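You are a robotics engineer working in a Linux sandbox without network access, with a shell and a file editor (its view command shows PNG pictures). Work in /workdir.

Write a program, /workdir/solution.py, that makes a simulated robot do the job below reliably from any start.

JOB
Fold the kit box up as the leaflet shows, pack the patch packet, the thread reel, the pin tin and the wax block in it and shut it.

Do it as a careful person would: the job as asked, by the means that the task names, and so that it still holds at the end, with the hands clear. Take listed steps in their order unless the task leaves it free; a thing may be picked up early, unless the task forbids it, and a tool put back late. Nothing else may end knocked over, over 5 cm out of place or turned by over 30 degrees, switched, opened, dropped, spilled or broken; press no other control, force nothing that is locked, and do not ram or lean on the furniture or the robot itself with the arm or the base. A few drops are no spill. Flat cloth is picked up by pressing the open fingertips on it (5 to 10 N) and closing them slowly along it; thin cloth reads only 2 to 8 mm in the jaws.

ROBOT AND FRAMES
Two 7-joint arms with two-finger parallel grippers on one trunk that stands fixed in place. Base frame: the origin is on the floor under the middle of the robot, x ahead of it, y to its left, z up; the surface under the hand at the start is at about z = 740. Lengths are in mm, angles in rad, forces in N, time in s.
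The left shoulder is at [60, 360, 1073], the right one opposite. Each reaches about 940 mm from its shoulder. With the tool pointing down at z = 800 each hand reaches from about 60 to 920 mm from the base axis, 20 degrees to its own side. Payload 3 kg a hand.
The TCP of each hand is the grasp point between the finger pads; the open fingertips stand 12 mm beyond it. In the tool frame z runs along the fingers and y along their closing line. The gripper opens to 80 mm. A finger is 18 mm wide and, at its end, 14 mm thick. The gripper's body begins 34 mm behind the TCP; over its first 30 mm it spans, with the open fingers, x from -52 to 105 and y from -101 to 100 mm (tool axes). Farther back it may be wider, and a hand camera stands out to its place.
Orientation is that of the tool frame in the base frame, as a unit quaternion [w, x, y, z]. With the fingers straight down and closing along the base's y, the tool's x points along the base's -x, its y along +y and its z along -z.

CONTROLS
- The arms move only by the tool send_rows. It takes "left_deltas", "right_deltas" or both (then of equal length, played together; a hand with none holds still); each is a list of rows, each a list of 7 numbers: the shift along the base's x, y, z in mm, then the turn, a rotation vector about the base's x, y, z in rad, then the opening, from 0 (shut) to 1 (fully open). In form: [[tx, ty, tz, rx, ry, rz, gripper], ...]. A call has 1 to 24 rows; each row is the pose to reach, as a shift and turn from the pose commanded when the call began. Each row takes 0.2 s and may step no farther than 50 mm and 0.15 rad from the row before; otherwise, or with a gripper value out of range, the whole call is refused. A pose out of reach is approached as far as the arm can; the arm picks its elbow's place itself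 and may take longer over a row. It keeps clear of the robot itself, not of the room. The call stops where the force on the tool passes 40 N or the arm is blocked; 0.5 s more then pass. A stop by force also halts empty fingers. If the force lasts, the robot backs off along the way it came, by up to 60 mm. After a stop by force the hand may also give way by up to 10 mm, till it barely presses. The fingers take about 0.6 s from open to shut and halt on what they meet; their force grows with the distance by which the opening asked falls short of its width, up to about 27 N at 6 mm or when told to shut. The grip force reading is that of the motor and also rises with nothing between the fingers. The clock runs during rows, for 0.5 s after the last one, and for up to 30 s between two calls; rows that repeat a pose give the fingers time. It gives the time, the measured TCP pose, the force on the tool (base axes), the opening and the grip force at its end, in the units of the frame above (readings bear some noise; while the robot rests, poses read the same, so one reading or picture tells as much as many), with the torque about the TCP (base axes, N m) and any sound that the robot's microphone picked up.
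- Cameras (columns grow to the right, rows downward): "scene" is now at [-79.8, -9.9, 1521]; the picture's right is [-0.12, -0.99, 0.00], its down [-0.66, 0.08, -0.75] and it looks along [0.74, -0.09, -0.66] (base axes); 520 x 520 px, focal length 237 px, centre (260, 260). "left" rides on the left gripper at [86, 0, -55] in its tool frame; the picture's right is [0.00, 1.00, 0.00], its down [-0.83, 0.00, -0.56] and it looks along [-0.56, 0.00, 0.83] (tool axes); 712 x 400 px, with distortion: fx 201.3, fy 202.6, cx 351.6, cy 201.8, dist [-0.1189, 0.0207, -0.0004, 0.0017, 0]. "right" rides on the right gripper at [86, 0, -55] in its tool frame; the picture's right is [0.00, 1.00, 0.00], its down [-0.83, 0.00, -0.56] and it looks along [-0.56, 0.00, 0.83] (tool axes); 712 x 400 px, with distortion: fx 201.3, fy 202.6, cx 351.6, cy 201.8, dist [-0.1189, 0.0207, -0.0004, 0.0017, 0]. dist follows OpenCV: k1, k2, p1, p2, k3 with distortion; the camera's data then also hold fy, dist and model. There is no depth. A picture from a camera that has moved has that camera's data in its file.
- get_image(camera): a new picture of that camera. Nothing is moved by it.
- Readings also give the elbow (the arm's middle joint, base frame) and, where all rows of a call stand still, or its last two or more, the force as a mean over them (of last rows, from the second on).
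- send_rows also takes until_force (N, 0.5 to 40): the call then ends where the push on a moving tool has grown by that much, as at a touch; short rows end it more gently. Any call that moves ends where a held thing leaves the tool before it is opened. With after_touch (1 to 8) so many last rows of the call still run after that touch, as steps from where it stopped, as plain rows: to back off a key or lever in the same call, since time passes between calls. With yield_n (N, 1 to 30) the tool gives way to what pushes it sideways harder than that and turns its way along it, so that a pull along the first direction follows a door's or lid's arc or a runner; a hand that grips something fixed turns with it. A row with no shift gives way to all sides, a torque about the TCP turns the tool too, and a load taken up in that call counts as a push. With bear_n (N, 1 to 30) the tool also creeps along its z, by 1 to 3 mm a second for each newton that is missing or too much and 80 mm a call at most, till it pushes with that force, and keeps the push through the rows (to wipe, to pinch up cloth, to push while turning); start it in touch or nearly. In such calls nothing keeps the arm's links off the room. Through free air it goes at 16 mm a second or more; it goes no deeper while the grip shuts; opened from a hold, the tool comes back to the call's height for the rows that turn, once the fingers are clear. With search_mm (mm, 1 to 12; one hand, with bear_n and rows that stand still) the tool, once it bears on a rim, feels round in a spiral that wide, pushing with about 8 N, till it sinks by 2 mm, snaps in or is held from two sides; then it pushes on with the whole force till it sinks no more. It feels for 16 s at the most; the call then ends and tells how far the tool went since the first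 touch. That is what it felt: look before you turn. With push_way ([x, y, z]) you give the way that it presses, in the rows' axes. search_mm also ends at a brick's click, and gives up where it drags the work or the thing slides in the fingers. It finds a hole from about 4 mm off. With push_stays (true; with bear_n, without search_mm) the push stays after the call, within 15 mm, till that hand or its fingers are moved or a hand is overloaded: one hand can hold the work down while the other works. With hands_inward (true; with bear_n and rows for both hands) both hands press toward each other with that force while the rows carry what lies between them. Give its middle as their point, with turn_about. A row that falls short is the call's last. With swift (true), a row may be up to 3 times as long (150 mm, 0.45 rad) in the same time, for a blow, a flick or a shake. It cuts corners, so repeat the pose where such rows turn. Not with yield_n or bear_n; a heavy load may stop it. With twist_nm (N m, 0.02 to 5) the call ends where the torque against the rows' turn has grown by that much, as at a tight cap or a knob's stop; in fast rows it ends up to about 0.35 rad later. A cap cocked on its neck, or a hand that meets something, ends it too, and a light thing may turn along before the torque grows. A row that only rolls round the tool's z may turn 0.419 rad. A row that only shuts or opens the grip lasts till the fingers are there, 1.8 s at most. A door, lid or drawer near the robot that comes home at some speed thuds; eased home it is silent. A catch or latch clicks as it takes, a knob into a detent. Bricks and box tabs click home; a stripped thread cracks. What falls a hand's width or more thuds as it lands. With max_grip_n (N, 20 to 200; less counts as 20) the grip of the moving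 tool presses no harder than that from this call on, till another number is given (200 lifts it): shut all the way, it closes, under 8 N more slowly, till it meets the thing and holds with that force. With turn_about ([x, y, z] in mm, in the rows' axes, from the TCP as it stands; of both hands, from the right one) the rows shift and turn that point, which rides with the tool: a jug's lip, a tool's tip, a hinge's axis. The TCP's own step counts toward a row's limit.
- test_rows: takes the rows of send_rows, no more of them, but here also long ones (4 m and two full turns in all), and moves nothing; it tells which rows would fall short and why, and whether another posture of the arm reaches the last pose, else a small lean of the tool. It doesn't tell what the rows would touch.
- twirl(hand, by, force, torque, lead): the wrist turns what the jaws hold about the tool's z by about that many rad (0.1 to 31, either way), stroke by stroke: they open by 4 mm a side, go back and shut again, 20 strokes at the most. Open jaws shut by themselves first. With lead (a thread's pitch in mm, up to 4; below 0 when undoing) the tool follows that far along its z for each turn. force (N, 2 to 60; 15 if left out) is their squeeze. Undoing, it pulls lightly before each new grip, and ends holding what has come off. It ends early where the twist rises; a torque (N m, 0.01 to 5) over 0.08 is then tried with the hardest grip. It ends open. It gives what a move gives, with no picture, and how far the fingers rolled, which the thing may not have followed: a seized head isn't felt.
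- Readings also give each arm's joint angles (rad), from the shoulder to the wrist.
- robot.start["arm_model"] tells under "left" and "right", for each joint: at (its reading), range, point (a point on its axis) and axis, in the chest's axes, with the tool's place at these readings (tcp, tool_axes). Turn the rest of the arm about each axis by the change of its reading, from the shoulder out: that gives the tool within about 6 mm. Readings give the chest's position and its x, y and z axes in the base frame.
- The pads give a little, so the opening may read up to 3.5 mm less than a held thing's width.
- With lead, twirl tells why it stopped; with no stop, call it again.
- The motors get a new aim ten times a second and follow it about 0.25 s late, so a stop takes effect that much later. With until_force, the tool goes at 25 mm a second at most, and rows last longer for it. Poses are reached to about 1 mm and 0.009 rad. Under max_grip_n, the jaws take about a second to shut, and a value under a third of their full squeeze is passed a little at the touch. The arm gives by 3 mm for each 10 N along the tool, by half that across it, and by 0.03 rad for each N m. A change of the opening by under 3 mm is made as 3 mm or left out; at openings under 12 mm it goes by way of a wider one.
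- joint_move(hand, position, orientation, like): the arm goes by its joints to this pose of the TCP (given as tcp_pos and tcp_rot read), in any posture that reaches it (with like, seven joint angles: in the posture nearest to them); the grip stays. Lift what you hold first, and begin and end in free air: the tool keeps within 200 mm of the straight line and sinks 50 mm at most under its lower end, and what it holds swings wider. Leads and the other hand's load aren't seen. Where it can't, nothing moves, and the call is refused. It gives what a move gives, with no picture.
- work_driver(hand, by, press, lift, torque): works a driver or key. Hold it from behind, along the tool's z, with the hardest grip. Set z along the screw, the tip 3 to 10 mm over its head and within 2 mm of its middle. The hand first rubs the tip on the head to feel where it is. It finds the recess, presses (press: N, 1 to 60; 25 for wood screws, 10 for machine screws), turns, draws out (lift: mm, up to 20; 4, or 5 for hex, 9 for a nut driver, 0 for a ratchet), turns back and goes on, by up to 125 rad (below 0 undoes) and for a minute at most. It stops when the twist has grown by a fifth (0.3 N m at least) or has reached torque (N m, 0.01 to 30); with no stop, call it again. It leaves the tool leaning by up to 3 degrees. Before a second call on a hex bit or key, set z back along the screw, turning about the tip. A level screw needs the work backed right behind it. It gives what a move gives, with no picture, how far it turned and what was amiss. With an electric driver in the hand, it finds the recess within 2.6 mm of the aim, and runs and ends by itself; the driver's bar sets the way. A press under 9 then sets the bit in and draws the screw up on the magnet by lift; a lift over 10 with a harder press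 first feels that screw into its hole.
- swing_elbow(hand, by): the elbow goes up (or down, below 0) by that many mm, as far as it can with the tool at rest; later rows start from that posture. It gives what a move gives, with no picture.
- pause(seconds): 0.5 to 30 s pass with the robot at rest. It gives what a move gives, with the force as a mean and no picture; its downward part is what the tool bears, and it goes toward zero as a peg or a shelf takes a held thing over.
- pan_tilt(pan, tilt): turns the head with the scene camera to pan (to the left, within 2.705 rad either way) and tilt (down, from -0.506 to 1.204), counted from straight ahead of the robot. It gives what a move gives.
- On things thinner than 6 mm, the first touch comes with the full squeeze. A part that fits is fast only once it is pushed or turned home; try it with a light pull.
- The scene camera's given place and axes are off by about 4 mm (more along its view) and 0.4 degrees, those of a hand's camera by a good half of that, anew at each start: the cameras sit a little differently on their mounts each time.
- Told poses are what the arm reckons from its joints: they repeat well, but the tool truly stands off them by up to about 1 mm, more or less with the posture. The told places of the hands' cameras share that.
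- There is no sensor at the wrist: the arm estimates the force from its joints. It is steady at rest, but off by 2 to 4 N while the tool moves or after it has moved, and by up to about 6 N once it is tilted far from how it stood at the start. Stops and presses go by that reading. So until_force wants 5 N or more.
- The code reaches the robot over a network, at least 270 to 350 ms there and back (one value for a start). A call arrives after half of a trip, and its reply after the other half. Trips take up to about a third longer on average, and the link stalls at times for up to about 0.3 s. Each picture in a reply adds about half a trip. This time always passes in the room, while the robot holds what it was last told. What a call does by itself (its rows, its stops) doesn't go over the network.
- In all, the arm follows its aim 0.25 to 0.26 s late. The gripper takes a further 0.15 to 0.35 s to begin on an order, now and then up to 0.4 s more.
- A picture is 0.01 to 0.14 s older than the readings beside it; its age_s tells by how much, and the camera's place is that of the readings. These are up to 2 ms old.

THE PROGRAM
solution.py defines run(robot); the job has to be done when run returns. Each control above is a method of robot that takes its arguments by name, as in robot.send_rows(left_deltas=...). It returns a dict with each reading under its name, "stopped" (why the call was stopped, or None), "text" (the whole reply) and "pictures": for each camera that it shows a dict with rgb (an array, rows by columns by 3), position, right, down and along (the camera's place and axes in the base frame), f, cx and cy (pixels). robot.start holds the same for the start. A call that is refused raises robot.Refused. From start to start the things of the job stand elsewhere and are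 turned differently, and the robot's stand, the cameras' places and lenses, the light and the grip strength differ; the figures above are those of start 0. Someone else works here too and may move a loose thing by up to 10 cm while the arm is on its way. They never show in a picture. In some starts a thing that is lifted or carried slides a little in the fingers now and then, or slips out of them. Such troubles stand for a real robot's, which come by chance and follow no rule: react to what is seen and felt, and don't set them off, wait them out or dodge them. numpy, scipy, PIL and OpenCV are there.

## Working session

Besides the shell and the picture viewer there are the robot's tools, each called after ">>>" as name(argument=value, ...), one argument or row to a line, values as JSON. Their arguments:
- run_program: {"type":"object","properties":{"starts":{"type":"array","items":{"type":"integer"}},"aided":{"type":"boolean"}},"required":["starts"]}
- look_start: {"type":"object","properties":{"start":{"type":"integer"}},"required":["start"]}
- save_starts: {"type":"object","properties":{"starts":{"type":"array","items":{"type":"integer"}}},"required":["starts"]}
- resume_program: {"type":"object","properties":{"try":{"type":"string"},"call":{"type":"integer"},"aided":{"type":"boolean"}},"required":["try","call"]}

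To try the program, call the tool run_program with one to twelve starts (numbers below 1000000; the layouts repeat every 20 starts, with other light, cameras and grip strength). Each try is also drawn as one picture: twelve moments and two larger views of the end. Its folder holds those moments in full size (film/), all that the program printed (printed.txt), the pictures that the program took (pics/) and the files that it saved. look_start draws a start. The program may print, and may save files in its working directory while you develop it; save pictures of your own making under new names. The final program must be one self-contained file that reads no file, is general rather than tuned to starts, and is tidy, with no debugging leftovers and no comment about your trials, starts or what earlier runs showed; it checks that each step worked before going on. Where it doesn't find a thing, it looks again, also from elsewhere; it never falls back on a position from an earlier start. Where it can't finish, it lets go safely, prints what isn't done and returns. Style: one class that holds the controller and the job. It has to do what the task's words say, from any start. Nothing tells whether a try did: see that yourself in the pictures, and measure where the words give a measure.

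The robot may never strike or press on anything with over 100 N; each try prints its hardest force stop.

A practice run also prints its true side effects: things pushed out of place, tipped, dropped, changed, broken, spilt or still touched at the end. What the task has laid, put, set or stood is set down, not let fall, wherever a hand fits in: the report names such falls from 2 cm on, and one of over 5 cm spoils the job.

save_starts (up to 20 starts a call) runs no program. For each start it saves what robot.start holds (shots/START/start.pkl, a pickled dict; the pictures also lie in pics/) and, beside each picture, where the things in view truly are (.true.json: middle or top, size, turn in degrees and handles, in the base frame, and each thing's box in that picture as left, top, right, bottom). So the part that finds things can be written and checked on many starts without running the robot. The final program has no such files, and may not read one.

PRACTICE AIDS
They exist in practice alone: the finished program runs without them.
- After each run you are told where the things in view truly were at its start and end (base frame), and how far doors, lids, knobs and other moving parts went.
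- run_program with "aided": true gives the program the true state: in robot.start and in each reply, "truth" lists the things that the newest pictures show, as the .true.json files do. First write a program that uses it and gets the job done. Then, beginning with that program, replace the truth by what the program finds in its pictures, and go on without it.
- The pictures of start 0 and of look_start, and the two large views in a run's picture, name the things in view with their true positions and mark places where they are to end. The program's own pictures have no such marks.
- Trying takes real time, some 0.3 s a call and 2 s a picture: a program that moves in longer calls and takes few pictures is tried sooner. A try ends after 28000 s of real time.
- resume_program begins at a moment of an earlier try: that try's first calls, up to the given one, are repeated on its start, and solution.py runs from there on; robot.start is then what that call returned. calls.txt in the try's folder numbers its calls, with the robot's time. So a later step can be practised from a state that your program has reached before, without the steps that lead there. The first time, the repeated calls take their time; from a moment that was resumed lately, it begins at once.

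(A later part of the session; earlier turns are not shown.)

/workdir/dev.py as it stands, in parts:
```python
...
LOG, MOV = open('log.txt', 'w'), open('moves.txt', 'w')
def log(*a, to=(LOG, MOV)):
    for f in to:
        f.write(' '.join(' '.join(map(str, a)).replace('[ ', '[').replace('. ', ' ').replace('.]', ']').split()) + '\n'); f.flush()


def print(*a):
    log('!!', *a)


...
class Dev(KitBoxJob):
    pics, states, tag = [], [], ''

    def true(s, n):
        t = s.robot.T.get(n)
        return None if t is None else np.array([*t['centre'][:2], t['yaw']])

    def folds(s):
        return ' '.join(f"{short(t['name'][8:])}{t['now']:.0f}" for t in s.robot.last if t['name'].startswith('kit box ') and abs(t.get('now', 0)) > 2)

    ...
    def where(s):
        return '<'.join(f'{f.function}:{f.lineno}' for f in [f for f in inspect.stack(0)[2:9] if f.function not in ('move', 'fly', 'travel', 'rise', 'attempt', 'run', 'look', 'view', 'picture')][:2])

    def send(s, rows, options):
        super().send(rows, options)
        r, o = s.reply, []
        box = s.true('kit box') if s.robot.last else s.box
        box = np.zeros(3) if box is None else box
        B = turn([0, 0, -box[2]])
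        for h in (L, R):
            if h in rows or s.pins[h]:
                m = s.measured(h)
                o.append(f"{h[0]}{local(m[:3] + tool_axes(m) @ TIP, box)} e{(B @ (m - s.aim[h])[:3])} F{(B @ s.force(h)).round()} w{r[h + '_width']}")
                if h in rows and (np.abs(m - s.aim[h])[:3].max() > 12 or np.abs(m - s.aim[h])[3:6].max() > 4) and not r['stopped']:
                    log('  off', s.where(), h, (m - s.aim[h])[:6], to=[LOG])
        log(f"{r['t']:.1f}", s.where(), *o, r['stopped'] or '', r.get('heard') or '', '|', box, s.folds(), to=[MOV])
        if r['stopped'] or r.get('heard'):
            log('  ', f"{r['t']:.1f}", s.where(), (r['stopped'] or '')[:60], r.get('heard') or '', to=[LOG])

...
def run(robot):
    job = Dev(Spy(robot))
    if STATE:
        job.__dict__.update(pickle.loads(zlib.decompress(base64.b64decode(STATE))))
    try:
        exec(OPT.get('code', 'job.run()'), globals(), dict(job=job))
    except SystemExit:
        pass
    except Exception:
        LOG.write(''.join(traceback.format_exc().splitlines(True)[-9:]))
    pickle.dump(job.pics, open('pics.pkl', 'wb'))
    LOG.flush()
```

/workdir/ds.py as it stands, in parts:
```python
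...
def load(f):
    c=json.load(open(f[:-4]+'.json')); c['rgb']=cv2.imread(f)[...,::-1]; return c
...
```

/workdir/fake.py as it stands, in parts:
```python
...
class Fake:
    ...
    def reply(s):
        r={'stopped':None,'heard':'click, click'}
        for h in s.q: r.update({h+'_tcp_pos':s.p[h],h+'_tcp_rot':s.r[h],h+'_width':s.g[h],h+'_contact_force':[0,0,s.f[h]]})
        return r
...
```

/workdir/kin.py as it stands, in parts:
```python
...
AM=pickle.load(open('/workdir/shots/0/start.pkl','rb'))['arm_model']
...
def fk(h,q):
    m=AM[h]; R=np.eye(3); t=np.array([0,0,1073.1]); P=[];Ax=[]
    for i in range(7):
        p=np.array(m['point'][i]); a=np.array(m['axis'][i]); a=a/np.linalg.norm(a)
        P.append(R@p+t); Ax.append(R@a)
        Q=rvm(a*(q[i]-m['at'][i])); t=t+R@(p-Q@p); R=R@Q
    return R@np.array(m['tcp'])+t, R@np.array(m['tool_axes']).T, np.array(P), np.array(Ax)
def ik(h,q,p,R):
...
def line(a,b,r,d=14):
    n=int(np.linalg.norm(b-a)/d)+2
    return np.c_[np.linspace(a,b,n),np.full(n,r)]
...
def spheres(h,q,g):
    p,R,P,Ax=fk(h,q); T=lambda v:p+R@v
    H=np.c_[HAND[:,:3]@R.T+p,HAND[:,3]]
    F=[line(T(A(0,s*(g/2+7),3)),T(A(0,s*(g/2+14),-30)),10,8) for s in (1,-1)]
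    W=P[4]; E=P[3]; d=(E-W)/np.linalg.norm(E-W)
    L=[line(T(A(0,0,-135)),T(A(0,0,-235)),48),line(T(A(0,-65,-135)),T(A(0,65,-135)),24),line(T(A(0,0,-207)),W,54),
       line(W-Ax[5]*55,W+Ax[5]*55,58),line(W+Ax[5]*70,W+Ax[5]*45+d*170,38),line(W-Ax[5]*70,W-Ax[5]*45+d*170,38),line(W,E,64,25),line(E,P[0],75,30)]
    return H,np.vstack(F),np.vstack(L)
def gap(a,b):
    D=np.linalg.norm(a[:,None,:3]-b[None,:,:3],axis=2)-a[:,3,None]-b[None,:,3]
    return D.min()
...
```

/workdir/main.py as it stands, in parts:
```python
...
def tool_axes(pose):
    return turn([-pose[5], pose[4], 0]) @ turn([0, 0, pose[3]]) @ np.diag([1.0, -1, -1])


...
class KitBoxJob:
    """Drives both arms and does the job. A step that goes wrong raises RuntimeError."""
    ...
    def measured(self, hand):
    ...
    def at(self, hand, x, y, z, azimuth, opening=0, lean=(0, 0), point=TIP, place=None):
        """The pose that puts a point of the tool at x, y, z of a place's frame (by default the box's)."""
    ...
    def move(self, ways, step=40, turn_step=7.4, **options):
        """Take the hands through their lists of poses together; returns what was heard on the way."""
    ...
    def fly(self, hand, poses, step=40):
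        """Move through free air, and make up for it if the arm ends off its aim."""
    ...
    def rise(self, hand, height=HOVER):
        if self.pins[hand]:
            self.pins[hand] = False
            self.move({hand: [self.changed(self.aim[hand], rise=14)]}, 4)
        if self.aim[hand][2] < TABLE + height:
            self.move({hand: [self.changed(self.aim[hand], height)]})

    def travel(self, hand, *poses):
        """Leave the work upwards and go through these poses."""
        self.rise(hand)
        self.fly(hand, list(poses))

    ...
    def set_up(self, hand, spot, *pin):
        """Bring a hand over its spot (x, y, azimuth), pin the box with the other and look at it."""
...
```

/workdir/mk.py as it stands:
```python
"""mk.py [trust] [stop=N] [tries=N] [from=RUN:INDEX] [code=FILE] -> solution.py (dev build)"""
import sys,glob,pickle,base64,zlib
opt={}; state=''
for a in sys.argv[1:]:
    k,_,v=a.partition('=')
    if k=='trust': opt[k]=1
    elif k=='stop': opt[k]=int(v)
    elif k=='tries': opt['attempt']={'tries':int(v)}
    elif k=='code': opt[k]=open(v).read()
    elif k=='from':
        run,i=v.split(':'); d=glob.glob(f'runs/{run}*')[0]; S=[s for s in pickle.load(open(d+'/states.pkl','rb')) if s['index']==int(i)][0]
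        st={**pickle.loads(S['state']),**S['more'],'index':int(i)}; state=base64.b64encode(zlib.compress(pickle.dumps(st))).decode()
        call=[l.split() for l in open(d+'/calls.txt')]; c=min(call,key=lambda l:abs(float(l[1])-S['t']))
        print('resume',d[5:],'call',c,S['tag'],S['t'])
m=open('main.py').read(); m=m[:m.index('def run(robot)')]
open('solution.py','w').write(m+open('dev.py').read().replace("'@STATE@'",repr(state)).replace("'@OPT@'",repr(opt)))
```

```bash
cd /workdir && cat > blk.py <<'E'
import pickle,numpy as np,kin
from main import *
np.set_printoptions(precision=2,suppress=True,linewidth=200)
def seg(a,b,c,d):
    A=np.linspace(a,b,25);B=np.linspace(c,d,25); return np.linalg.norm(A[:,None]-B[None],axis=2).min()
def info(ql,qr,tag):
    a=kin.fk(L,ql); b=kin.fk(R,qr)
    def S(f): p,Rm,P,Ax=f; return dict(fore=(P[3],P[4]),wr=(P[4],p-Rm[:,2]*200),hand=(p-Rm[:,2]*200,p-Rm[:,2]*60))
    A,B=S(a),S(b)
    g=kin.spheres(L,ql,0),kin.spheres(R,qr,0)
    print(tag,' '.join(f'{i}-{k} {seg(*A[i],*B[k]):.0f}' for i in A for k in B if seg(*A[i],*B[k])<260),'gap %.0f'%min(kin.gap(g[0][2],np.vstack(g[1])),kin.gap(g[1][2],np.vstack(g[0]))))
    return a,b
if __name__=='__main__':
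    P=pickle.load(open('runs/041_start10/pics.pkl','rb'))
    j=KitBoxJob.__new__(KitBoxJob); j.box=np.array([479,45,-179.])
    def to(q,h,pose): return kin.ik(h,q,pose[:3],tool_axes(pose))[0]
    for k in (15,):
        r=P[k]['reply']; ql,qr=r['left_joint angles'],r['right_joint angles']; print(ql,qr,r['left_elbow'],r['right_elbow'])
        for z in (130,60,13,0): a,b=info(to(ql,L,j.at(L,-149,201,z,270)),qr,f'wing z{z}')
        print(a[2].round(),b[2].round())
    r=P[4]['reply']; ql,qr=r['left_joint angles'],r['right_joint angles']; j.box=np.array([505,-126,178.])
    for y,z in ((-120,90),(-68,60),(-80,9)): info(to(ql,L,j.at(L,18,y,z,0)),qr,f'front {y}')
    P=pickle.load(open('runs/040_start10/pics.pkl','rb')); j.box=np.array([501,-136,179.])
    r=P[30]['reply']; ql,qr=r['left_joint angles'],r['right_joint angles']; info(to(ql,L,j.at(L,-103,-55,130,270)),qr,'blocked pass')
    for X in (-145,-60,-20): info(to(ql,L,j.at(L,X,-55,30,270)),qr,f'side push {X}')
    r=P[26]['reply']; ql,qr=r['left_joint angles'],r['right_joint angles']
    for X,z in ((-160,0),(-128,44)): info(to(ql,L,j.at(L,X,-45,z,270)),qr,f'side lift {X}')
    print(np.array(kin.AM[L]['range']),np.array(kin.AM[R]['range']))
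E
python3 blk.py
```

```text
[0.236, 1.133, 0.883, 1.105, -0.834, 1.234, -0.499] [-1.955, -0.557, 2.492, 2.541, 1.306, 0.295, -0.674] [345.2, 226.0, 1160.0] [190.1, -171.9, 1306.8]
wing z130 wr-wr 249 wr-hand 249 hand-wr 214 hand-hand 213 gap 62
wing z60 fore-fore 253 fore-wr 234 fore-hand 234 wr-fore 255 wr-wr 221 wr-hand 221 hand-wr 214 hand-hand 208 gap 40
wing z13 fore-fore 243 fore-wr 225 fore-hand 225 wr-fore 247 wr-wr 213 wr-hand 213 hand-wr 214 hand-hand 205 gap 29
wing z0 fore-fore 241 fore-wr 224 fore-hand 224 wr-fore 246 wr-wr 213 wr-hand 213 hand-wr 214 hand-hand 205 gap 28
[[  60.  360. 1073.]
 [  60.  360. 1073.]
 [ 354.  267. 1143.]
 [ 348.  207. 1087.]
 [ 587.  -77.  959.]
 [ 587.  -77.  959.]
 [ 631. -153.  852.]] [[  60. -360. 1073.]
 [  60. -360. 1073.]
 [ 123. -205. 1341.]
 [ 190. -172. 1307.]
 [ 368. -191.  957.]
 [ 368. -191.  957.]
 [ 445. -245.  855.]]
front -120 wr-wr 241 wr-hand 241 hand-wr 224 hand-hand 224 gap 46
front -68 wr-fore 243 wr-wr 185 wr-hand 185 hand-fore 238 hand-wr 176 hand-hand 176 gap 18
front -80 wr-fore 250 wr-wr 187 wr-hand 187 hand-fore 250 hand-wr 187 hand-hand 187 gap 26
blocked pass wr-fore 249 wr-wr 230 wr-hand 230 hand-fore 218 hand-wr 192 hand-hand 192 gap 17
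side push -145 wr-fore 255 wr-wr 219 wr-hand 219 hand-fore 254 hand-wr 217 hand-hand 217 gap 54
side push -60 fore-fore 238 fore-wr 238 fore-hand 252 wr-fore 185 wr-wr 173 wr-hand 174 hand-fore 184 hand-wr 171 hand-hand 172 gap 15
side push -20 fore-fore 225 fore-wr 225 fore-hand 250 wr-fore 157 wr-wr 154 wr-hand 164 hand-fore 156 hand-wr 152 hand-hand 162 gap -6
side lift -160 fore-fore 241 fore-wr 209 fore-hand 209 wr-fore 249 wr-wr 203 wr-hand 203 hand-wr 207 hand-hand 207 gap 36
side lift -128 fore-fore 232 fore-wr 201 fore-hand 201 wr-fore 232 wr-wr 183 wr-hand 183 hand-fore 242 hand-wr 179 hand-hand 179 gap 20
[[-2.86  2.86]
 [-1.73  1.73]
 [-2.86  2.86]
 [ 0.1   3.04]
 [-2.86  2.86]
 [-0.58  3.12]
 [-3.65  2.08]] [[-2.86  2.86]
 [-1.73  1.73]
 [-2.86  2.86]
 [ 0.1   3.04]
 [-2.86  2.86]
 [-0.58  3.12]
 [-3.65  2.08]]
```

View /workdir/runs/041_start10/film.png

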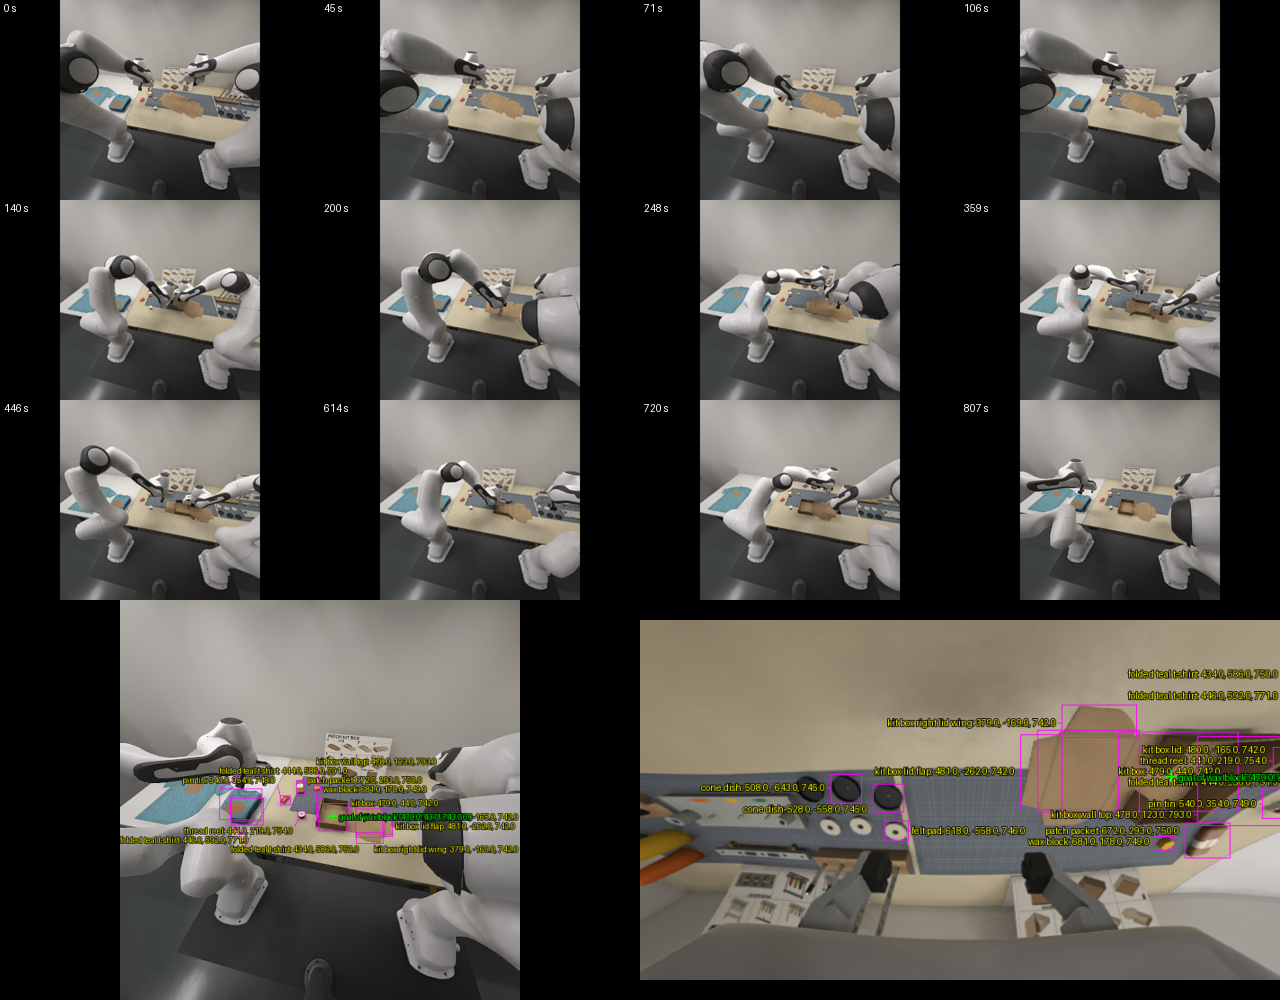

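```bash
cd /workdir && python3 - <<'E'
s=open('dev.py').read()
s=s.replace("""        log(f"{r['t']:.1f}", s.where(), *o,""","""        s.sends.append(dict(tag=s.tag, where=s.where(), t=r['t'], hands=list(rows), q={h: r[h + '_joint angles'] for h in (L, R)}, aim={h: s.aim[h].copy() for h in (L, R)},
                            m={h: s.measured(h) for h in (L, R)}, stop=r['stopped'], now={t['name']: t.get('now') for t in s.robot.last}))
        log(f"{r['t']:.1f}", s.where(), *o,""")
s=s.replace("pics, states, tag = [], [], ''","pics, states, sends, tag = [], [], [], ''")
s=s.replace("    pickle.dump(job.pics, open('pics.pkl', 'wb'))\n    LOG.flush()","    pickle.dump(job.pics, open('pics.pkl', 'wb'))\n    pickle.dump(job.sends, open('sends.pkl', 'wb'))\n    LOG.flush()")
open('dev.py','w').write(s)
E
cat > c1.py <<'E'
def rows(j,h,poses):
    a=j.aim[h]
    return [[*map(float,b[:3]-a[:3]),*map(float,Rotation.from_matrix(tool_axes(b)@tool_axes(a).T).as_rotvec()),float(b[6]/80)] for b in poses]
job.fold['left lid wing']=0
job.set_up(L, (-151, 200, 270), 30, 288, 0, 0, (4, 0))
r=job.robot.test_rows(left_deltas=rows(job,L,[job.at(L,x,200,z,270) for x,z in ((-151,60),(-151,14),(-151,0),(-140,0),(-130,0),(-120,0),(-100,0))]))
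log(r['text'], list(r))
job.travel(L,job.at(L,-190,200,60,270),job.at(L,-190,200,20,270))
job.move({L:[job.at(L,-110,200,20,270)]},10)
job.move({L:[job.at(L,-190,200,20,270)]},20)
for by in (-60,120,60):
    job.reply=job.robot.swing_elbow(hand=L,by=by); log('swing',by,job.reply['left_elbow'],job.reply['left_joint angles'],job.reply['text'][:200])
    job.aim[L][:6]=job.measured(L)[:6]
    job.move({L:[job.at(L,-110,200,20,270)]},10)
    job.aim[L][:6]=job.measured(L)[:6]
    job.move({L:[job.at(L,-190,200,20,270)]},20)
job.rise(R)
for az,lean in ((0,(4,0)),(0,(14,0)),(0,(4,10)),(90,(0,10)),(180,(4,0))):
    job.fly(R,[job.at(R,60,300,60,az,0,lean),job.at(R,30,288,20,az,0,lean)])
    log('pin',az,lean)
    job.move({L:[job.at(L,-80,200,25,270)]},10)
    job.aim[L][:6]=job.measured(L)[:6]
    job.move({L:[job.at(L,-190,200,25,270)]},20)
E
python3 mk.py trust from=041:13 code=c1.py
```

```text
resume 041_start10 call ['319', '706.2', 's', 'send_rows'] fold_wing left 706.2
```

>>> resume_program(
  try="041_start10",
  call=319,
  aided=true,
)

```text
start 10: the program ran to its end; ended at 785 s after 42 calls; force stops 0; side effects: none; picture: runs/042_start10/film.png
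truly, at the start (base frame, mm): kit box middle [600.0, -53.0, 741.0], turned 161.0 degrees; patch packet middle [672.0, 293.0, 750.0], turned 21.0 degrees; kit box inside top [599.0, -55.0, 743.0], turned 161.0 degrees; thread reel middle [442.0, 164.0, 754.0], turned -60.0 degrees; pin tin middle [540.0, 354.0, 749.0], turned -16.0 degrees; wax block middle [595.0, 202.0, 749.0], turned -26.0 degrees; kit box left back ear middle [671.0, -191.0, 741.0], turned to 0.0 degrees (shut 90.0, open 0.0); kit box back wall middle [565.0, -155.0, 741.0], turned to -0.0 degrees (shut 90.0, open 0.0); kit box left lid wing middle [627.0, -287.0, 741.0], turned to 0.0 degrees (shut 90.0, open 0.0); kit box left side middle [706.0, -90.0, 741.0], turned to 0.0 degrees (shut 90.0, open 0.0); kit box lid middle [532.0, -251.0, 741.0], turned to 0.0 degrees (shut 90.0, open 0.0); kit box right front ear middle [529.0, 85.0, 741.0], turned to -0.0 degrees (shut 90.0, open 0.0); kit box right back ear middle [459.0, -118.0, 741.0], turned to 0.0 degrees (shut 90.0, open 0.0); box leaflet middle [894.0, -45.0, 873.0], turned -88.0 degrees; kit box right lid wing middle [435.0, -221.0, 741.0], turned to 0.0 degrees (shut 90.0, open 0.0); kit box left front ear middle [741.0, 12.0, 741.0], turned to -0.0 degrees (shut 90.0, open 0.0)
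truly, at the end (base frame, mm): kit box middle [479.0, 45.0, 742.0], turned -179.0 degrees; kit box inside top [479.0, 43.0, 743.0], turned -179.0 degrees; thread reel middle [441.0, 219.0, 754.0], turned -60.0 degrees; kit box lid flap middle [482.0, -262.0, 742.0], turned to 0.0 degrees (shut 90.0, open 0.0); kit box lid middle [481.0, -165.0, 741.0], turned to 0.0 degrees (shut 90.0, open 0.0); kit box left lid wing middle [583.0, -167.0, 742.0], turned to 1.3 degrees (shut 90.0, open 0.0); kit box right lid wing middle [380.0, -169.0, 742.0], turned to 0.1 degrees (shut 90.0, open 0.0); kit box left back ear middle [538.0, -32.0, 768.0], turned to 91.2 degrees (shut 90.0, open 0.0); kit box back wall middle [480.0, -63.0, 741.0], turned to -0.0 degrees (shut 90.0, open 0.0); kit box right back ear middle [422.0, -33.0, 768.0], turned to 91.9 degrees (shut 90.0, open 0.0); kit box left side middle [566.0, 46.0, 767.0], turned to 88.9 degrees (shut 90.0, open 0.0); box leaflet middle [894.0, -45.0, 873.0], turned -88.0 degrees; kit box right side middle [392.0, 44.0, 767.0], turned to 88.9 degrees (shut 90.0, open 0.0); cone dish middle [528.0, -558.0, 745.0], turned -90.0 degrees; kit box inner wall middle [479.0, 119.0, 768.0], turned to 94.2 degrees (shut 90.0, open 0.0); kit box wall top middle [479.0, 123.0, 793.0], turned to 85.0 degrees (shut 90.0, open 0.0)
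truly, parts that move: kit box left back ear turns from 90 (shut) to 0 (open) degrees: 0 at the start, -38.7 to 172 on the way, 91.2 at the end; kit box back wall turns from 90 (shut) to 0 (open) degrees: -0 at the start, -0.2 to 0.2 on the way, -0 at the end; kit box left lid wing turns from 90 (shut) to 0 (open) degrees: 0 at the start, 0 to 1.4 on the way, 1.3 at the end; kit box left side turns from 90 (shut) to 0 (open) degrees: 0 at the start, 0 to 91.9 on the way, 88.9 at the end; kit box lid turns from 90 (shut) to 0 (open) degrees: 0 at the start, 0 to 0 on the way, 0 at the end; kit box right front ear turns from 90 (shut) to 0 (open) degrees: -0 at the start, -0 to 90.1 on the way, 89.7 at the end; kit box right back ear turns from 90 (shut) to 0 (open) degrees: 0 at the start, -38.5 to 172 on the way, 91.9 at the end; kit box right lid wing turns from 90 (shut) to 0 (open) degrees: 0 at the start, 0 to 0.1 on the way, 0.1 at the end
```

```bash
cd /workdir; ./G | cut -c1-2500; R=1 ./G 042 'p1 box' | cut -c1-100
```

```text
 ; left hand would fall short: row 2, 3, 4, 5, 6, 7 (row 2: the arm would meet the other arm; short by 23.0 mm and 0.0 rad; no clear posture reaches the last pose from here; it does with the tool turned  ; off <module>:9<<module>:75 left [49.3 0.9 0.8 0 0.1 -0.1] ; swing -60 [306.8, 152.1, 1025.0] [0.517, 1.541, 0.798, 0.417, -0.833, 1.312, -0.74] t: 735.9 left_tcp_pos: [673.8, -153.0, 773.2] left_tcp_rot: [0.0, 0.704, 0.71, 0.0] left_contact_force: [-2.3, 0.2,  ; off <module>:14<<module>:75 left [49.6 0.2 0.3 0 -0.2 -0 ] ; swing 120 [325.2, 170.1, 1049.9] [0.45, 1.452, 0.738, 0.616, -0.785, 1.236, -0.686] t: 741.1 left_tcp_pos: [670.4, -152.7, 772.1] left_tcp_rot: [0.0, 0.704, 0.71, 0.0] left_contact_force: [-1.1, -1.1, ; off <module>:14<<module>:75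 left [49.8 0.7 0.3 0 -0 -0 ] ; swing 60 [322.0, 166.0, 1051.9] [0.497, 1.419, 0.578, 0.618, -0.616, 1.206, -0.717] t: 745.6 left_tcp_pos: [670.4, -153.4, 771.6] left_tcp_rot: [0.0, 0.703, 0.711, 0.0] left_contact_force: [-0.7, 0.1, ; off <module>:14<<module>:75 left [39.7 0.1 -0.4 -0.2 -0 -0 ] ; pin 0 (4, 0) ; off <module>:21<<module>:75 left [53.2 0.5 -2 -0.2 -0 -0 ] ; pin 0 (14, 0) ; off <module>:21<<module>:75 left [73.5 1.5 0.1 0.3 -0.1 0.1] ; pin 0 (4, 10) ; off <module>:21<<module>:75 left [82.3 0.6 -0.8 -0.2 0.2 -0.3] ; pin 90 (0, 10) ; off <module>:21<<module>:75 left [80.3 1.6 0.3 0.3 0.2 0.2] ; pin 180 (4, 0) ; off <module>:21<<module>:75 left [32.2 0.2 0 -0.2 -0.2 0.2]
p1 box [-0.5 -0.4 -0.4] 0.99
left hand would fall short: row 2, 3, 4, 5, 6, 7 (row 2: the arm would meet the other arm; short by 
728 <module>:8<<module>:75 l[-188 201 22] e[0 0 2] F[1 -0 -2] w0 r[32 287 3] e[-0 -0 7] F[3 1 24] w0
730 <module>:8<<module>:75 l[-188 201 17] e[-0 -0 -2] F[2 1 -2] w0 r[32 287 3] e[-0 -0 7] F[2 2 23] 
731 <module>:8<<module>:75 l[-187 201 21] e[0 0 1] F[2 2 -2] w0 r[32 287 3] e[-0 -0 7] F[2 1 23] w0 
733 <module>:9<<module>:75 l[-157 201 20] e[-49 -0 0] F[0 1 -2] w0 r[32 287 3] e[-0 -0 7] F[3 2 24] 
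734 <module>:10<<module>:75 l[-190 201 20] e[-2 0 0] F[1 -1 -0] w0 r[32 287 3] e[-0 -0 7] F[2 1 23] 
swing -60 [306.8, 152.1, 1025.0] [0.517, 1.541, 0.798, 0.417, -0.833, 1.312, -0.74] t: 735.9 left_tc
737 <module>:14<<module>:75 l[-157 201 20] e[-49 0 0] F[1 0 -1] w0 r[32 287 3] e[-0 -0 7] F[2 1 23] 
738 <module>:16<<module>:75 l[-188 201 19] e[0 -0 -0] F[2 1 -0] w0 r[32 287 3] e[-0 -0 7] F[2 2 22] 
swing 120 [325.2, 170.1, 1049.9] [0.45, 1.452, 0.738, 0.616, -0.785, 1.236, -0.686] t: 741.1 left_tc
742 <module>:14<<module>:75 l[-158 201 20] e[-49 0 0] F[-0 1 -1] w0 r[32 287 3] e[-0 -0 7] F[2 1 23]
744 <module>:16<<module>:75 l[-187 201 19] e[0 0 -0] F[1 0 -2] w0 r[31 287 3] e[-0 -0 7] F[2 1 23] w
swing 60 [322.0, 166.0, 1051.9] [0.497, 1.419, 0.578, 0.618, -0.616, 1.206, -0.717] t: 745.6 left_tc
748 <module>:14<<module>:75 l[-147 201 19] e[-39 0 -0] F[-1 -0 -2] w0 r[31 287 3] e[-0 -0 7] F[-1 1 
750 <module>:16<<module>:75 l[-188 201 20] e[0 0 0] F[0 -2 -1] w0 r[31 287 3] e[-0 -0 7] F[-0 1 22] 
751 <module>:17<<module>:75 r[32 287 10] e[-0 -0 0] F[-2 1 -0] w0 | 
753 <module>:17<<module>:75 r[32 287 104] e[-0 -0 -0] F[0 1 0] w0 | 
755 <module>:19<<module>:75 r[32 287 20] e[0 -0 0] F[0 1 1] w0 | 
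pin 0 (4, 0)
757 <module>:21<<module>:75 l[-131 201 23] e[-53 0 -2] F[-2 -0 -2] w0 | 
759 <module>:23<<module>:75 l[-188 201 24] e[-0 -0 -0] F[0 -1 -2] w0 | 
761 <module>:19<<module>:75 r[32 287 19] e[0 -0 -0] F[-2 2 1] w0 | 
pin 0 (14, 0)
762 <module>:21<<module>:75 l[-151 200 25] e[-73 -0 0] F[-0 0 -1] w0 | 
764 <module>:23<<module>:75 l[-187 201 24] e[0 0 -0] F[1 -1 -2] w0 | 
766 <module>:19<<module>:75 r[33 287 20] e[0 -0 0] F[-1 0 0] w0 | 
pin 0 (4, 10)
768 <module>:21<<module>:75 l[-160 201 24] e[-82 0 -0] F[1 -1 -1] w0 | 
769 <module>:23<<module>:75 l[-188 201 25] e[-0 -0 0] F[1 -1 -1] w0 | 
773 <module>:19<<module>:75 r[32 287 20] e[0 -0 0] F[0 1 2] w0 | 
pin 90 (0, 10)
775 <module>:21<<module>:75 l[-158 200 25] e[-80 -0 0] F[1 -0 -1] w0 | 
776 <module>:23<<module>:75 l[-187 201 24] e[0 0 -0] F[1 -3 -2] w0 | 
780 <module>:19<<module>:75 r[32 287 20] e[0 -1 0] F[-1 2 0] w0 | 
pin 180 (4, 0)
783 <module>:21<<module>:75 l[-110 201 25] e[-32 0 0] F[-0 0 -1] w0 | 
785 <module>:23<<module>:75 l[-187 201 25] e[0 -0 0] F[-1 -1 -1] w0 | 
```

```bash
cd /workdir && grep -a "would fall" runs/042*/log.txt | cut -c1-600; cat > blk2.py <<'E'
import pickle,numpy as np,kin,glob
from main import *
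np.set_printoptions(precision=2,suppress=True,linewidth=220)
S=pickle.load(open('runs/042_start10/sends.pkl','rb'))
B=[s for s in S if np.abs(s['m'][L]-s['aim'][L])[:3].max()>20]
def pts(h,q):
    p,Rm,P,Ax=kin.fk(h,q); z=Rm[:,2]; d=(P[3]-P[4]); d/=np.linalg.norm(d); f=-Ax[4]
    return dict(E=P[3],W=P[4],Wb=P[4]-80*Ax[5],Wn=P[4]+80*Ax[5],Fb=P[4]-80*Ax[5]+130*f,Fn=P[4]+80*Ax[5]+130*f,F=P[4]+260*f,J7=p-z*210,FL=p-z*110,T=p,C=p+Rm@[86,0,-55],HA=p+Rm@[0,90,-70],HB=p+Rm@[0,-90,-70])
D={}
for s in B:
    a,b=pts(L,s['q'][L]),pts(R,s['q'][R]); print(np.array(s['q'][L]),np.array(s['q'][R]),a['W'].round(),b['W'].round(),b['E'].round())
    for i in a:
        for k in b: D.setdefault((i,k),[]).append(np.linalg.norm(a[i]-b[k]))
for k in sorted(D,key=lambda k:np.mean(D[k]))[:16]: print(k,np.array(D[k]).round())
p,Rm,P,Ax=kin.fk(L,B[0]['q'][L]); print(((P-p)@Rm).round(), (Ax@Rm))
E
python3 blk2.py
```

```text
left hand would fall short: row 2, 3, 4, 5, 6, 7 (row 2: the arm would meet the other arm; short by 23.0 mm and 0.0 rad; no clear posture reaches the last pose from here; it does with the tool turned by [-0.524, 0.0, 0.0] rad about the base axes) ['stopped', 'text', 'left hand would fall short', 'truth', 'pictures']
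[ 0.31  1.34  0.82  0.96 -0.89  1.15 -0.54] [-1.93 -0.57  2.47  2.54  1.32  0.31 -0.67] [595. -78. 980.] [ 368. -189.  957.] [ 187. -168. 1305.]
[ 0.34  1.31  0.75  0.96 -0.83  1.12 -0.55] [-1.93 -0.57  2.47  2.54  1.32  0.31 -0.67] [593. -80. 979.] [ 368. -189.  957.] [ 187. -168. 1305.]
[ 0.34  1.31  0.74  0.96 -0.81  1.12 -0.56] [-1.93 -0.57  2.47  2.54  1.32  0.31 -0.67] [593. -80. 979.] [ 368. -189.  957.] [ 187. -168. 1304.]
[ 0.17  1.52  1.22  1.   -1.33  1.31 -0.43] [-1.93 -0.57  2.47  2.54  1.32  0.3  -0.68] [593. -75. 979.] [ 368. -188.  957.] [ 186. -168. 1305.]
[ 0.13  1.48  1.19  1.11 -1.3   1.28 -0.38] [-1.95 -0.48  2.48  2.58  1.17  0.27 -0.57] [581. -72. 982.] [ 361. -196.  973.] [ 183. -190. 1323.]
[ 0.17  1.5   1.2   0.99 -1.3   1.3  -0.44] [-1.8  -0.57  2.42  2.54  1.8   0.21 -1.07] [595. -74. 984.] [ 355. -168.  962.] [ 165. -156. 1305.]
[ 0.22  1.51  1.17  0.9  -1.26  1.31 -0.49] [-1.93 -0.49  2.39  2.56  1.48  0.44 -0.9 ] [602. -77. 984.] [ 380. -212.  983.] [ 184. -191. 1323.]
[ 0.19  1.51  1.2   0.94 -1.3   1.31 -0.46] [-2.04 -0.46  2.45  2.56  1.28  0.46 -2.33] [600. -74. 983.] [ 388. -223.  987.] [ 195. -208. 1329.]
[ 0.08  1.45  1.19  1.23 -1.32  1.26 -0.32] [-2.17 -0.41  2.67  2.61  0.97  0.18 -3.57] [564. -70. 983.] [ 356. -207.  973.] [ 201. -221. 1333.]
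('Wb', 'Wn') [112. 110. 110. 106. 107. 102. 103. 103. 106.]
('HB', 'HA') [106. 105. 106.  96.  81. 114. 113. 216. 187.]
('HB', 'FL') [141. 140. 141. 133. 127. 155. 159. 152. 112.]
('Fb', 'J7') [158. 158. 159. 141. 128. 185. 169. 150. 103.]
('HB', 'T') [160. 158. 159. 152. 137. 151. 157. 154. 127.]
('Fb', 'FL') [159. 156. 156. 154. 131. 174. 170. 158. 109.]
('Wb', 'J7') [154. 150. 151. 159. 158. 186. 191. 188. 156.]
('Wb', 'W') [175. 172. 172. 174. 174. 179. 181. 180. 172.]
('HB', 'HB') [208. 206. 207. 202. 196. 212. 219. 103.  58.]
('HB', 'Wn') [180. 181. 180. 174. 181. 181. 187. 185. 173.]
('Fb', 'Wn') [199. 199. 199. 185. 179. 183. 170. 162. 163.]
('Wb', 'Fn') [182. 181. 181. 177. 185. 185. 190. 190. 177.]
('W', 'Wn') [185. 183. 183. 184. 187. 181. 183. 182. 186.]
('Fb', 'HB') [207. 204. 204. 206. 189. 215. 225. 123. 145.]
('Fb', 'HA') [188. 184. 185. 188. 163. 196. 186. 253. 177.]
('Wb', 'FL') [188. 185. 185. 191. 184. 200. 202. 200. 184.]
[[ 520. -576. -298.]
 [ 520. -576. -298.]
 [ 423. -284. -371.]
 [ 362. -291. -317.]
 [  76.  -45. -207.]
 [  76.  -45. -207.]
 [  -0.   -0. -100.]] [[-0.    0.    1.  ]
 [ 0.95  0.31  0.  ]
 [ 0.31 -0.92  0.23]
 [ 0.59  0.37  0.71]
 [ 0.78 -0.47 -0.41]
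 [ 0.51  0.86 -0.  ]
 [-0.    0.   -1.  ]]
```

```bash
cd /workdir && cat >> kin.py <<'E'
def guard(ql,qr):
    """distance between the wrist bulges and forearms; the controller blocks at about 0"""
    def caps(h,q):
        p,Rm,P,Ax=fk(h,q); W=P[4]; f=-Ax[4]; z=Rm[:,2]
        return np.vstack([line(W-80*Ax[5],W+80*Ax[5],53,10),line(W,W+260*f,65,20),line(W,p-z*210,60,20),line(p-z*210,p-z*130,55,20),line(W+260*f,P[3],75,20)])
    return gap(caps('left',ql),caps('right',qr))
E
cat > blk3.py <<'E'
import pickle,numpy as np,kin,glob
np.set_printoptions(precision=2,suppress=True,linewidth=220)
o=[]
for f in sorted(glob.glob('runs/*/snaps.pkl')):
    for s in pickle.load(open(f,'rb')):
        if 'q' in s: o.append((round(kin.guard(s['q']['left'],s['q']['right'])),f[5:8],s['tag']))
for f in sorted(glob.glob('runs/*/pics.pkl')):
    for s in pickle.load(open(f,'rb')): o.append((round(kin.guard(s['reply']['left_joint angles'],s['reply']['right_joint angles'])),f[5:8],s['tag']+s['where']))
for s in pickle.load(open('runs/042_start10/sends.pkl','rb')): o.append((round(kin.guard(s['q']['left'],s['q']['right'])),'042',s['where'][9:11],round(np.abs(s['m']['left']-s['aim']['left'])[:3].max())))
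o.sort(key=lambda t:t[0]); print(o[:60])
E
python3 blk3.py; python3 - <<'E'
import kin,numpy as np
for h in kin.AM: print(h,np.round(kin.AM[h]['at'],2),np.round(kin.AM[h]['axis'],2).tolist())
E
```

```text
left [ 0.21  0.04  0.1   2.22 -0.    0.89  0.32] [[0.0, 0.0, -1.0], [0.21, 0.98, 0.0], [-0.04, 0.01, -1.0], [0.31, 0.95, -0.0], [-0.74, 0.24, 0.63], [0.31, 0.95, 0.0], [0.0, -0.0, 1.0]]
right [ 0.15 -0.16  0.1   2.38  0.02  0.93  0.23] [[0.0, 0.0, 1.0], [-0.15, 0.99, 0.0], [-0.16, -0.02, 0.99], [-0.24, 0.97, -0.02], [0.78, 0.18, -0.6], [-0.23, 0.97, 0.0], [-0.0, 0.0, -1.0]]Traceback (most recent call last):
  File "/workdir/blk3.py", line 8, in <module>
    for s in pickle.load(open(f,'rb')): o.append((round(kin.guard(s['reply']['left_joint angles'],s['reply']['right_joint angles'])),f[5:8],s['tag']+s['where']))
                                                                  ~~~~~~~~~~^^^^^^^^^^^^^^^^^^^^^
KeyError: 'left_joint angles'
```

```bash
cd /workdir && sed -i "s/return np.vstack(\[line(W-80\*Ax\[5\],W+80\*Ax\[5\],53,10),/b=Ax[5]*(-1 if h=='left' else 1)\n        return np.vstack([line(W,W+80*b,53,10),line(W+80*b,W+80*b+150*f,35,10),/" kin.py && sed -i "s/glob.glob('runs\/\*\/pics.pkl'))/glob.glob('runs\/04[0-9]*\/pics.pkl'))/" blk3.py && python3 blk3.py; python3 - <<'E'
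import pickle,kin,numpy as np
from main import *
P=pickle.load(open('runs/040_start10/pics.pkl','rb')); j=KitBoxJob.__new__(KitBoxJob);j.box=np.array([501,-136,179.])
r=P[30]['reply']; ql,qr=r['left_joint angles'],r['right_joint angles']
for X in (-145,-103,-60): p=j.at(L,X,-55,130,270); print(kin.guard(kin.ik(L,ql,p[:3],tool_axes(p))[0],qr))
for k in range(0,46,3): r=P[k]['reply']; print(k,P[k]['tag'],np.round(r['left_joint angles'],1),np.round(r['right_joint angles'],1))
E
```

```text
[(-94, '016', 'hold'), (-63, '040', 'fold_ear right -1check:594<fold_ear:1057'), (-54, '040', 'fold_side rightset_up:344<fold_side:1040'), (-53, '040', 'fold_side rightcheck:594<fold_side:1044'), (-30, '040', 'fold_ear left -1check:594<fold_ear:1057'), (-27, '018', 'hold'), (-19, '040', 'fold_ear right -1set_up:339<fold_ear:1049'), (-16, '019', 'hold'), (-12, '018', 'hold'), (-10, '020', 'STOP'), (-10, '021', 'lift'), (-6, '030', 'rel'), (-6, '030', ' pic left'), (-4, '021', ' pic left'), (-4, '029', 'rel'), (-4, '029', ' pic left'), (-4, '042', '21', 74), (-3, '028', 'rel'), (-3, '028', ' pic left'), (-3, '042', '21', 82), (-3, '042', '21', 80), (-2, '013', 'over'), (0, '020', ' pic left'), (0, '042', '14', 40), (0, '042', '21', 32), (1, '025', 'rel'), (1, '025', ' pic left'), (1, '042', '21', 53), (4, '031', 'rel'), (4, '041', 'fold_ear right 1check:596<fold_ear:1059'), (4, '042', '14', 50), (4, '042', '14', 50), (6, '013', 'STOP'), (6, '018', 'STOP'), (6, '042', '9<', 49), (8, '019', 'hold'), (8, '042', '10', 2), (9, '019', 'hold'), (11, '031', 'lift'), (11, '042', '23', 1), (11, '042', '19', 0), (11, '042', '23', 0), (12, '016', 'over'), (12, '042', '23', 0), (12, '042', '19', 1), (13, '020', 'hold'), (13, '040', 'turn_box check:594<lift_edge:908'), (14, '016', 'over120'), (15, '016',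 'push'), (15, '026', '(91, 70)'), (15, '028', '(91, 70)'), (15, '029', '(91, 70)'), (15, '031', ' pic left'), (15, '040', 'turn_box set_up:344<turn_box:1017'), (15, '042', '8<', 2), (16, '026', '(91, 89)'), (16, '031', 'rel'), (16, '040', 'fold_ear left -1set_up:344<fold_ear:1049'), (16, '041', 'fold_ear left 1check:596<fold_ear:1059'), (16, '042', '9<', 0)]
52.498416655596884
29.969631250355405
-19.45833033795408
0 find_box  [-0.1 -0.5 -0.1  2.8 -0.1  0.8 -0.1] [-0.  -0.5 -0.2  2.8 -0.1  0.8 -0.1]
3 calibrate right [-0.1 -0.5 -0.1  2.8 -0.1  0.8 -0.1] [-0.1  0.5  0.7  1.9 -0.5  0.8 -2.1]
6 calibrate left [-0.   0.7  0.8  1.7 -0.6  1.  -2. ] [-0.9 -0.6  0.8  2.7  0.5  0.9 -0.6]
9 clear_table  [-0.3  0.2  0.7  2.6 -0.3  0.4 -0.5] [-0.9 -0.6  0.8  2.7  0.5  0.9 -0.6]
12 clear_table  [-0.3  0.6  0.6  2.1 -0.6  0.5 -1.3] [-0.9 -0.6  0.8  2.7  0.5  0.9 -0.6]
15 clear_table  [-0.1  0.8  0.4  1.8 -0.5  0.7 -0.5] [-0.9 -0.6  0.8  2.7  0.5  0.9 -0.6]
18 turn_box  [-0.2  0.3  0.8  2.4 -0.4  0.6 -1. ] [-1.1 -0.3  0.9  2.8  0.4  0.6 -0.6]
21 turn_box  [-0.2  0.3  0.8  2.4 -0.4  0.6 -1. ] [-0.8  0.1  0.9  2.5 -0.1  0.6 -2.6]
24 turn_box  [ 0.2  0.4  0.7  2.2 -0.4  0.7 -0.4] [-1.1 -0.7  0.9  2.7  0.7  1.  -0.7]
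27 fold_side left [-0.   1.4  1.3  1.1 -1.3  1.4 -0.5] [-1.8 -0.7  2.3  2.4  1.2  0.5 -0.4]
30 fold_side left [-0.1  1.3  1.3  1.3 -1.2  1.4 -0.5] [-2.  -0.6  2.4  2.4  1.1  0.4 -0.5]
33 fold_side right [-0.4  1.1  1.4  2.2 -1.3  1.2  0.2] [-0.5  0.6  0.6  2.4 -0.9  0.4  1. ]
36 fold_ear left -1 [-0.2  1.2  1.3  1.7 -1.2  1.3 -0.2] [-0.6  0.5  0.6  2.5 -1.   0.3  0.8]
39 fold_front  [-0.6  0.5  1.2  2.3 -0.8  0.7  1.1] [-1.4  0.   1.2  2.6 -0.   0.6 -0.2]
42 fold_front  [-0.6  0.5  1.2  2.3 -0.8  0.8  1.1] [-1.6  0.5  1.5  2.5 -0.8  0.8 -2.7]
45 fold_front  [-0.6  0.5  1.2  2.3 -0.8  0.7  1. ] [-0.7  0.8  0.8  2.2 -1.1  0.6 -2.1]
```

```bash
cd /workdir && python3 - <<'E'
s=open('kin.py').read()
s=s[:s.index('def guard')]+'''def caps(h,q):
    p,Rm,P,Ax=fk(h,q); W=P[4]; f=Ax[4]*(1 if h=='left' else -1); z=Rm[:,2]; b=Ax[5]*(-1 if h=='left' else 1)
    return dict(bulge=line(W,W+80*b,53,10),bar=line(W+80*b,W+70*b+170*f,35,10),fore=line(W+200*f,P[3],62,20),l6=line(W,p-z*210,50,20),l7=line(p-z*210,p-z*130,48,20))
def guard(ql,qr,name=False):
    """distance between the wrist bulges and forearms; the controller blocks at about 0"""
    a,b=caps('left',ql),caps('right',qr)
    if name: return min((round(gap(a[i],b[k])),i,k) for i in a for k in b)
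    return gap(np.vstack(list(a.values())),np.vstack(list(b.values())))
def swivel(h,q):
    """elbow angle from the top, outward positive"""
    p,Rm,P,Ax=fk(h,q); u=P[4]-P[0]; u/=np.linalg.norm(u); up=A(0,0,1)-u*u[2]; up/=np.linalg.norm(up); o=np.cross(up,u)*(1 if h=='left' else -1); e=P[3]-P[0]
    return np.degrees(np.arctan2(e@o,e@up))
def ik_at(h,q,p,R,phi):
    q=np.array(q,float)
    for it in range(60):
        q,e,m=ik(h,q,p,R); d=phi-swivel(h,q)
        if abs(d)<1: break
        p0,R0,P,Ax=fk(h,q); J=np.vstack([np.cross(Ax,p0-P).T/300,Ax.T]); n=np.linalg.svd(J)[2][-1]
        g=(swivel(h,q+n*1e-3)-swivel(h,q))/1e-3; q=q+n*np.clip(d/g,-.15,.15)
    return q,e,m
'''
open('kin.py','w').write(s)
s=open('blk3.py').read()
s=s.replace("round(kin.guard(s['q']['left'],s['q']['right']))","kin.guard(s['q']['left'],s['q']['right'],1)").replace("round(kin.guard(s['reply']['left_joint angles'],s['reply']['right_joint angles']))","kin.guard(s['reply']['left_joint angles'],s['reply']['right_joint angles'],1)").replace("print(o[:60])","print(str(o[:36]).replace(\"'\",'').replace(',',''))")
open('blk3.py','w').write(s)
E
python3 blk3.py; python3 - <<'E'
import pickle,kin,numpy as np
for r in ('040','041'):
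  P=pickle.load(open(f'runs/{r}_start10/pics.pkl','rb'))
  print([(P[k]['tag'][5:12],round(kin.swivel('left',P[k]['reply']['left_joint angles'])),round(kin.swivel('right',P[k]['reply']['right_joint angles']))) for k in range(0,len(P),2)])
E
```

```text
[((-4 bulge bulge) 042 21 74) ((-3 bulge bulge) 042 21 82) ((-3 bulge bulge) 042 21 80) ((0 bulge bulge) 042 14 40) ((0 bulge bulge) 042 21 32) ((0 bulge l6) 020 STOP) ((0 bulge l6) 021 lift) ((1 bulge bulge) 042 21 53) ((4 bulge bulge) 042 14 50) ((4 bulge bulge) 042 14 50) ((6 bulge bulge) 042 9< 49) ((6 bulge l6) 021  pic left) ((8 bulge l6) 013 over) ((10 bulge l6) 020  pic left) ((11 bulge bulge) 042 19 0) ((11 bulge bulge) 042 23 0) ((12 bulge bulge) 042 23 0) ((12 bulge bulge) 042 19 1) ((16 bulge l6) 013 STOP) ((16 l6 bulge) 018 STOP) ((18 bar bulge) 042 10 2) ((19 l7 bulge) 016 hold) ((20 bar bulge) 042 23 1) ((22 bar bulge) 042 8< 2) ((23 bar bulge) 042 19 0) ((23 bulge l6) 031 lift) ((24 bar bulge) 042 8< 1) ((24 bar bulge) 042 16 1) ((24 l7 bulge) 018 hold) ((25 bar bulge) 042 16 0) ((25 bulge l6) 016 push) ((25 bulge l6) 031  pic left) ((26 l7 bulge) 018  pic left) ((27 bar bulge) 042 8< 2) ((28 bar bulge) 042 16 1) ((28 l6 bulge) 031 lift)]
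[('box ', 3, 4), ('rate ri', 3, 11), ('rate le', 8, -26), ('rate le', 27, -26), ('_table ', 9, -26), ('_table ', 9, -26), ('_table ', 18, -26), ('_table ', 16, -26), ('_table ', -10, -26), ('box ', 12, -12), ('box ', 13, 22), ('box ', 13, 20), ('box ', 15, -35), ('side le', 33, -28), ('side le', 73, -20), ('side le', 67, -23), ('side ri', 64, 18), ('ear lef', 66, -2), ('ear lef', 64, 17), ('ear rig', 48, 17), ('front ', 28, 34), ('front ', 28, 31), ('front ', 28, 30)]
[('front ', 28, 30), ('front ', 26, 34), ('front ', 22, 33), ('box_on ', 23, 30), ('ear rig', 28, 21), ('ear rig', 34, 31), ('ear lef', 36, 29), ('wing le', 45, 37), ('wing le', 66, -20), ('wing le', 65, -20), ('wing le', 66, -21)]
```

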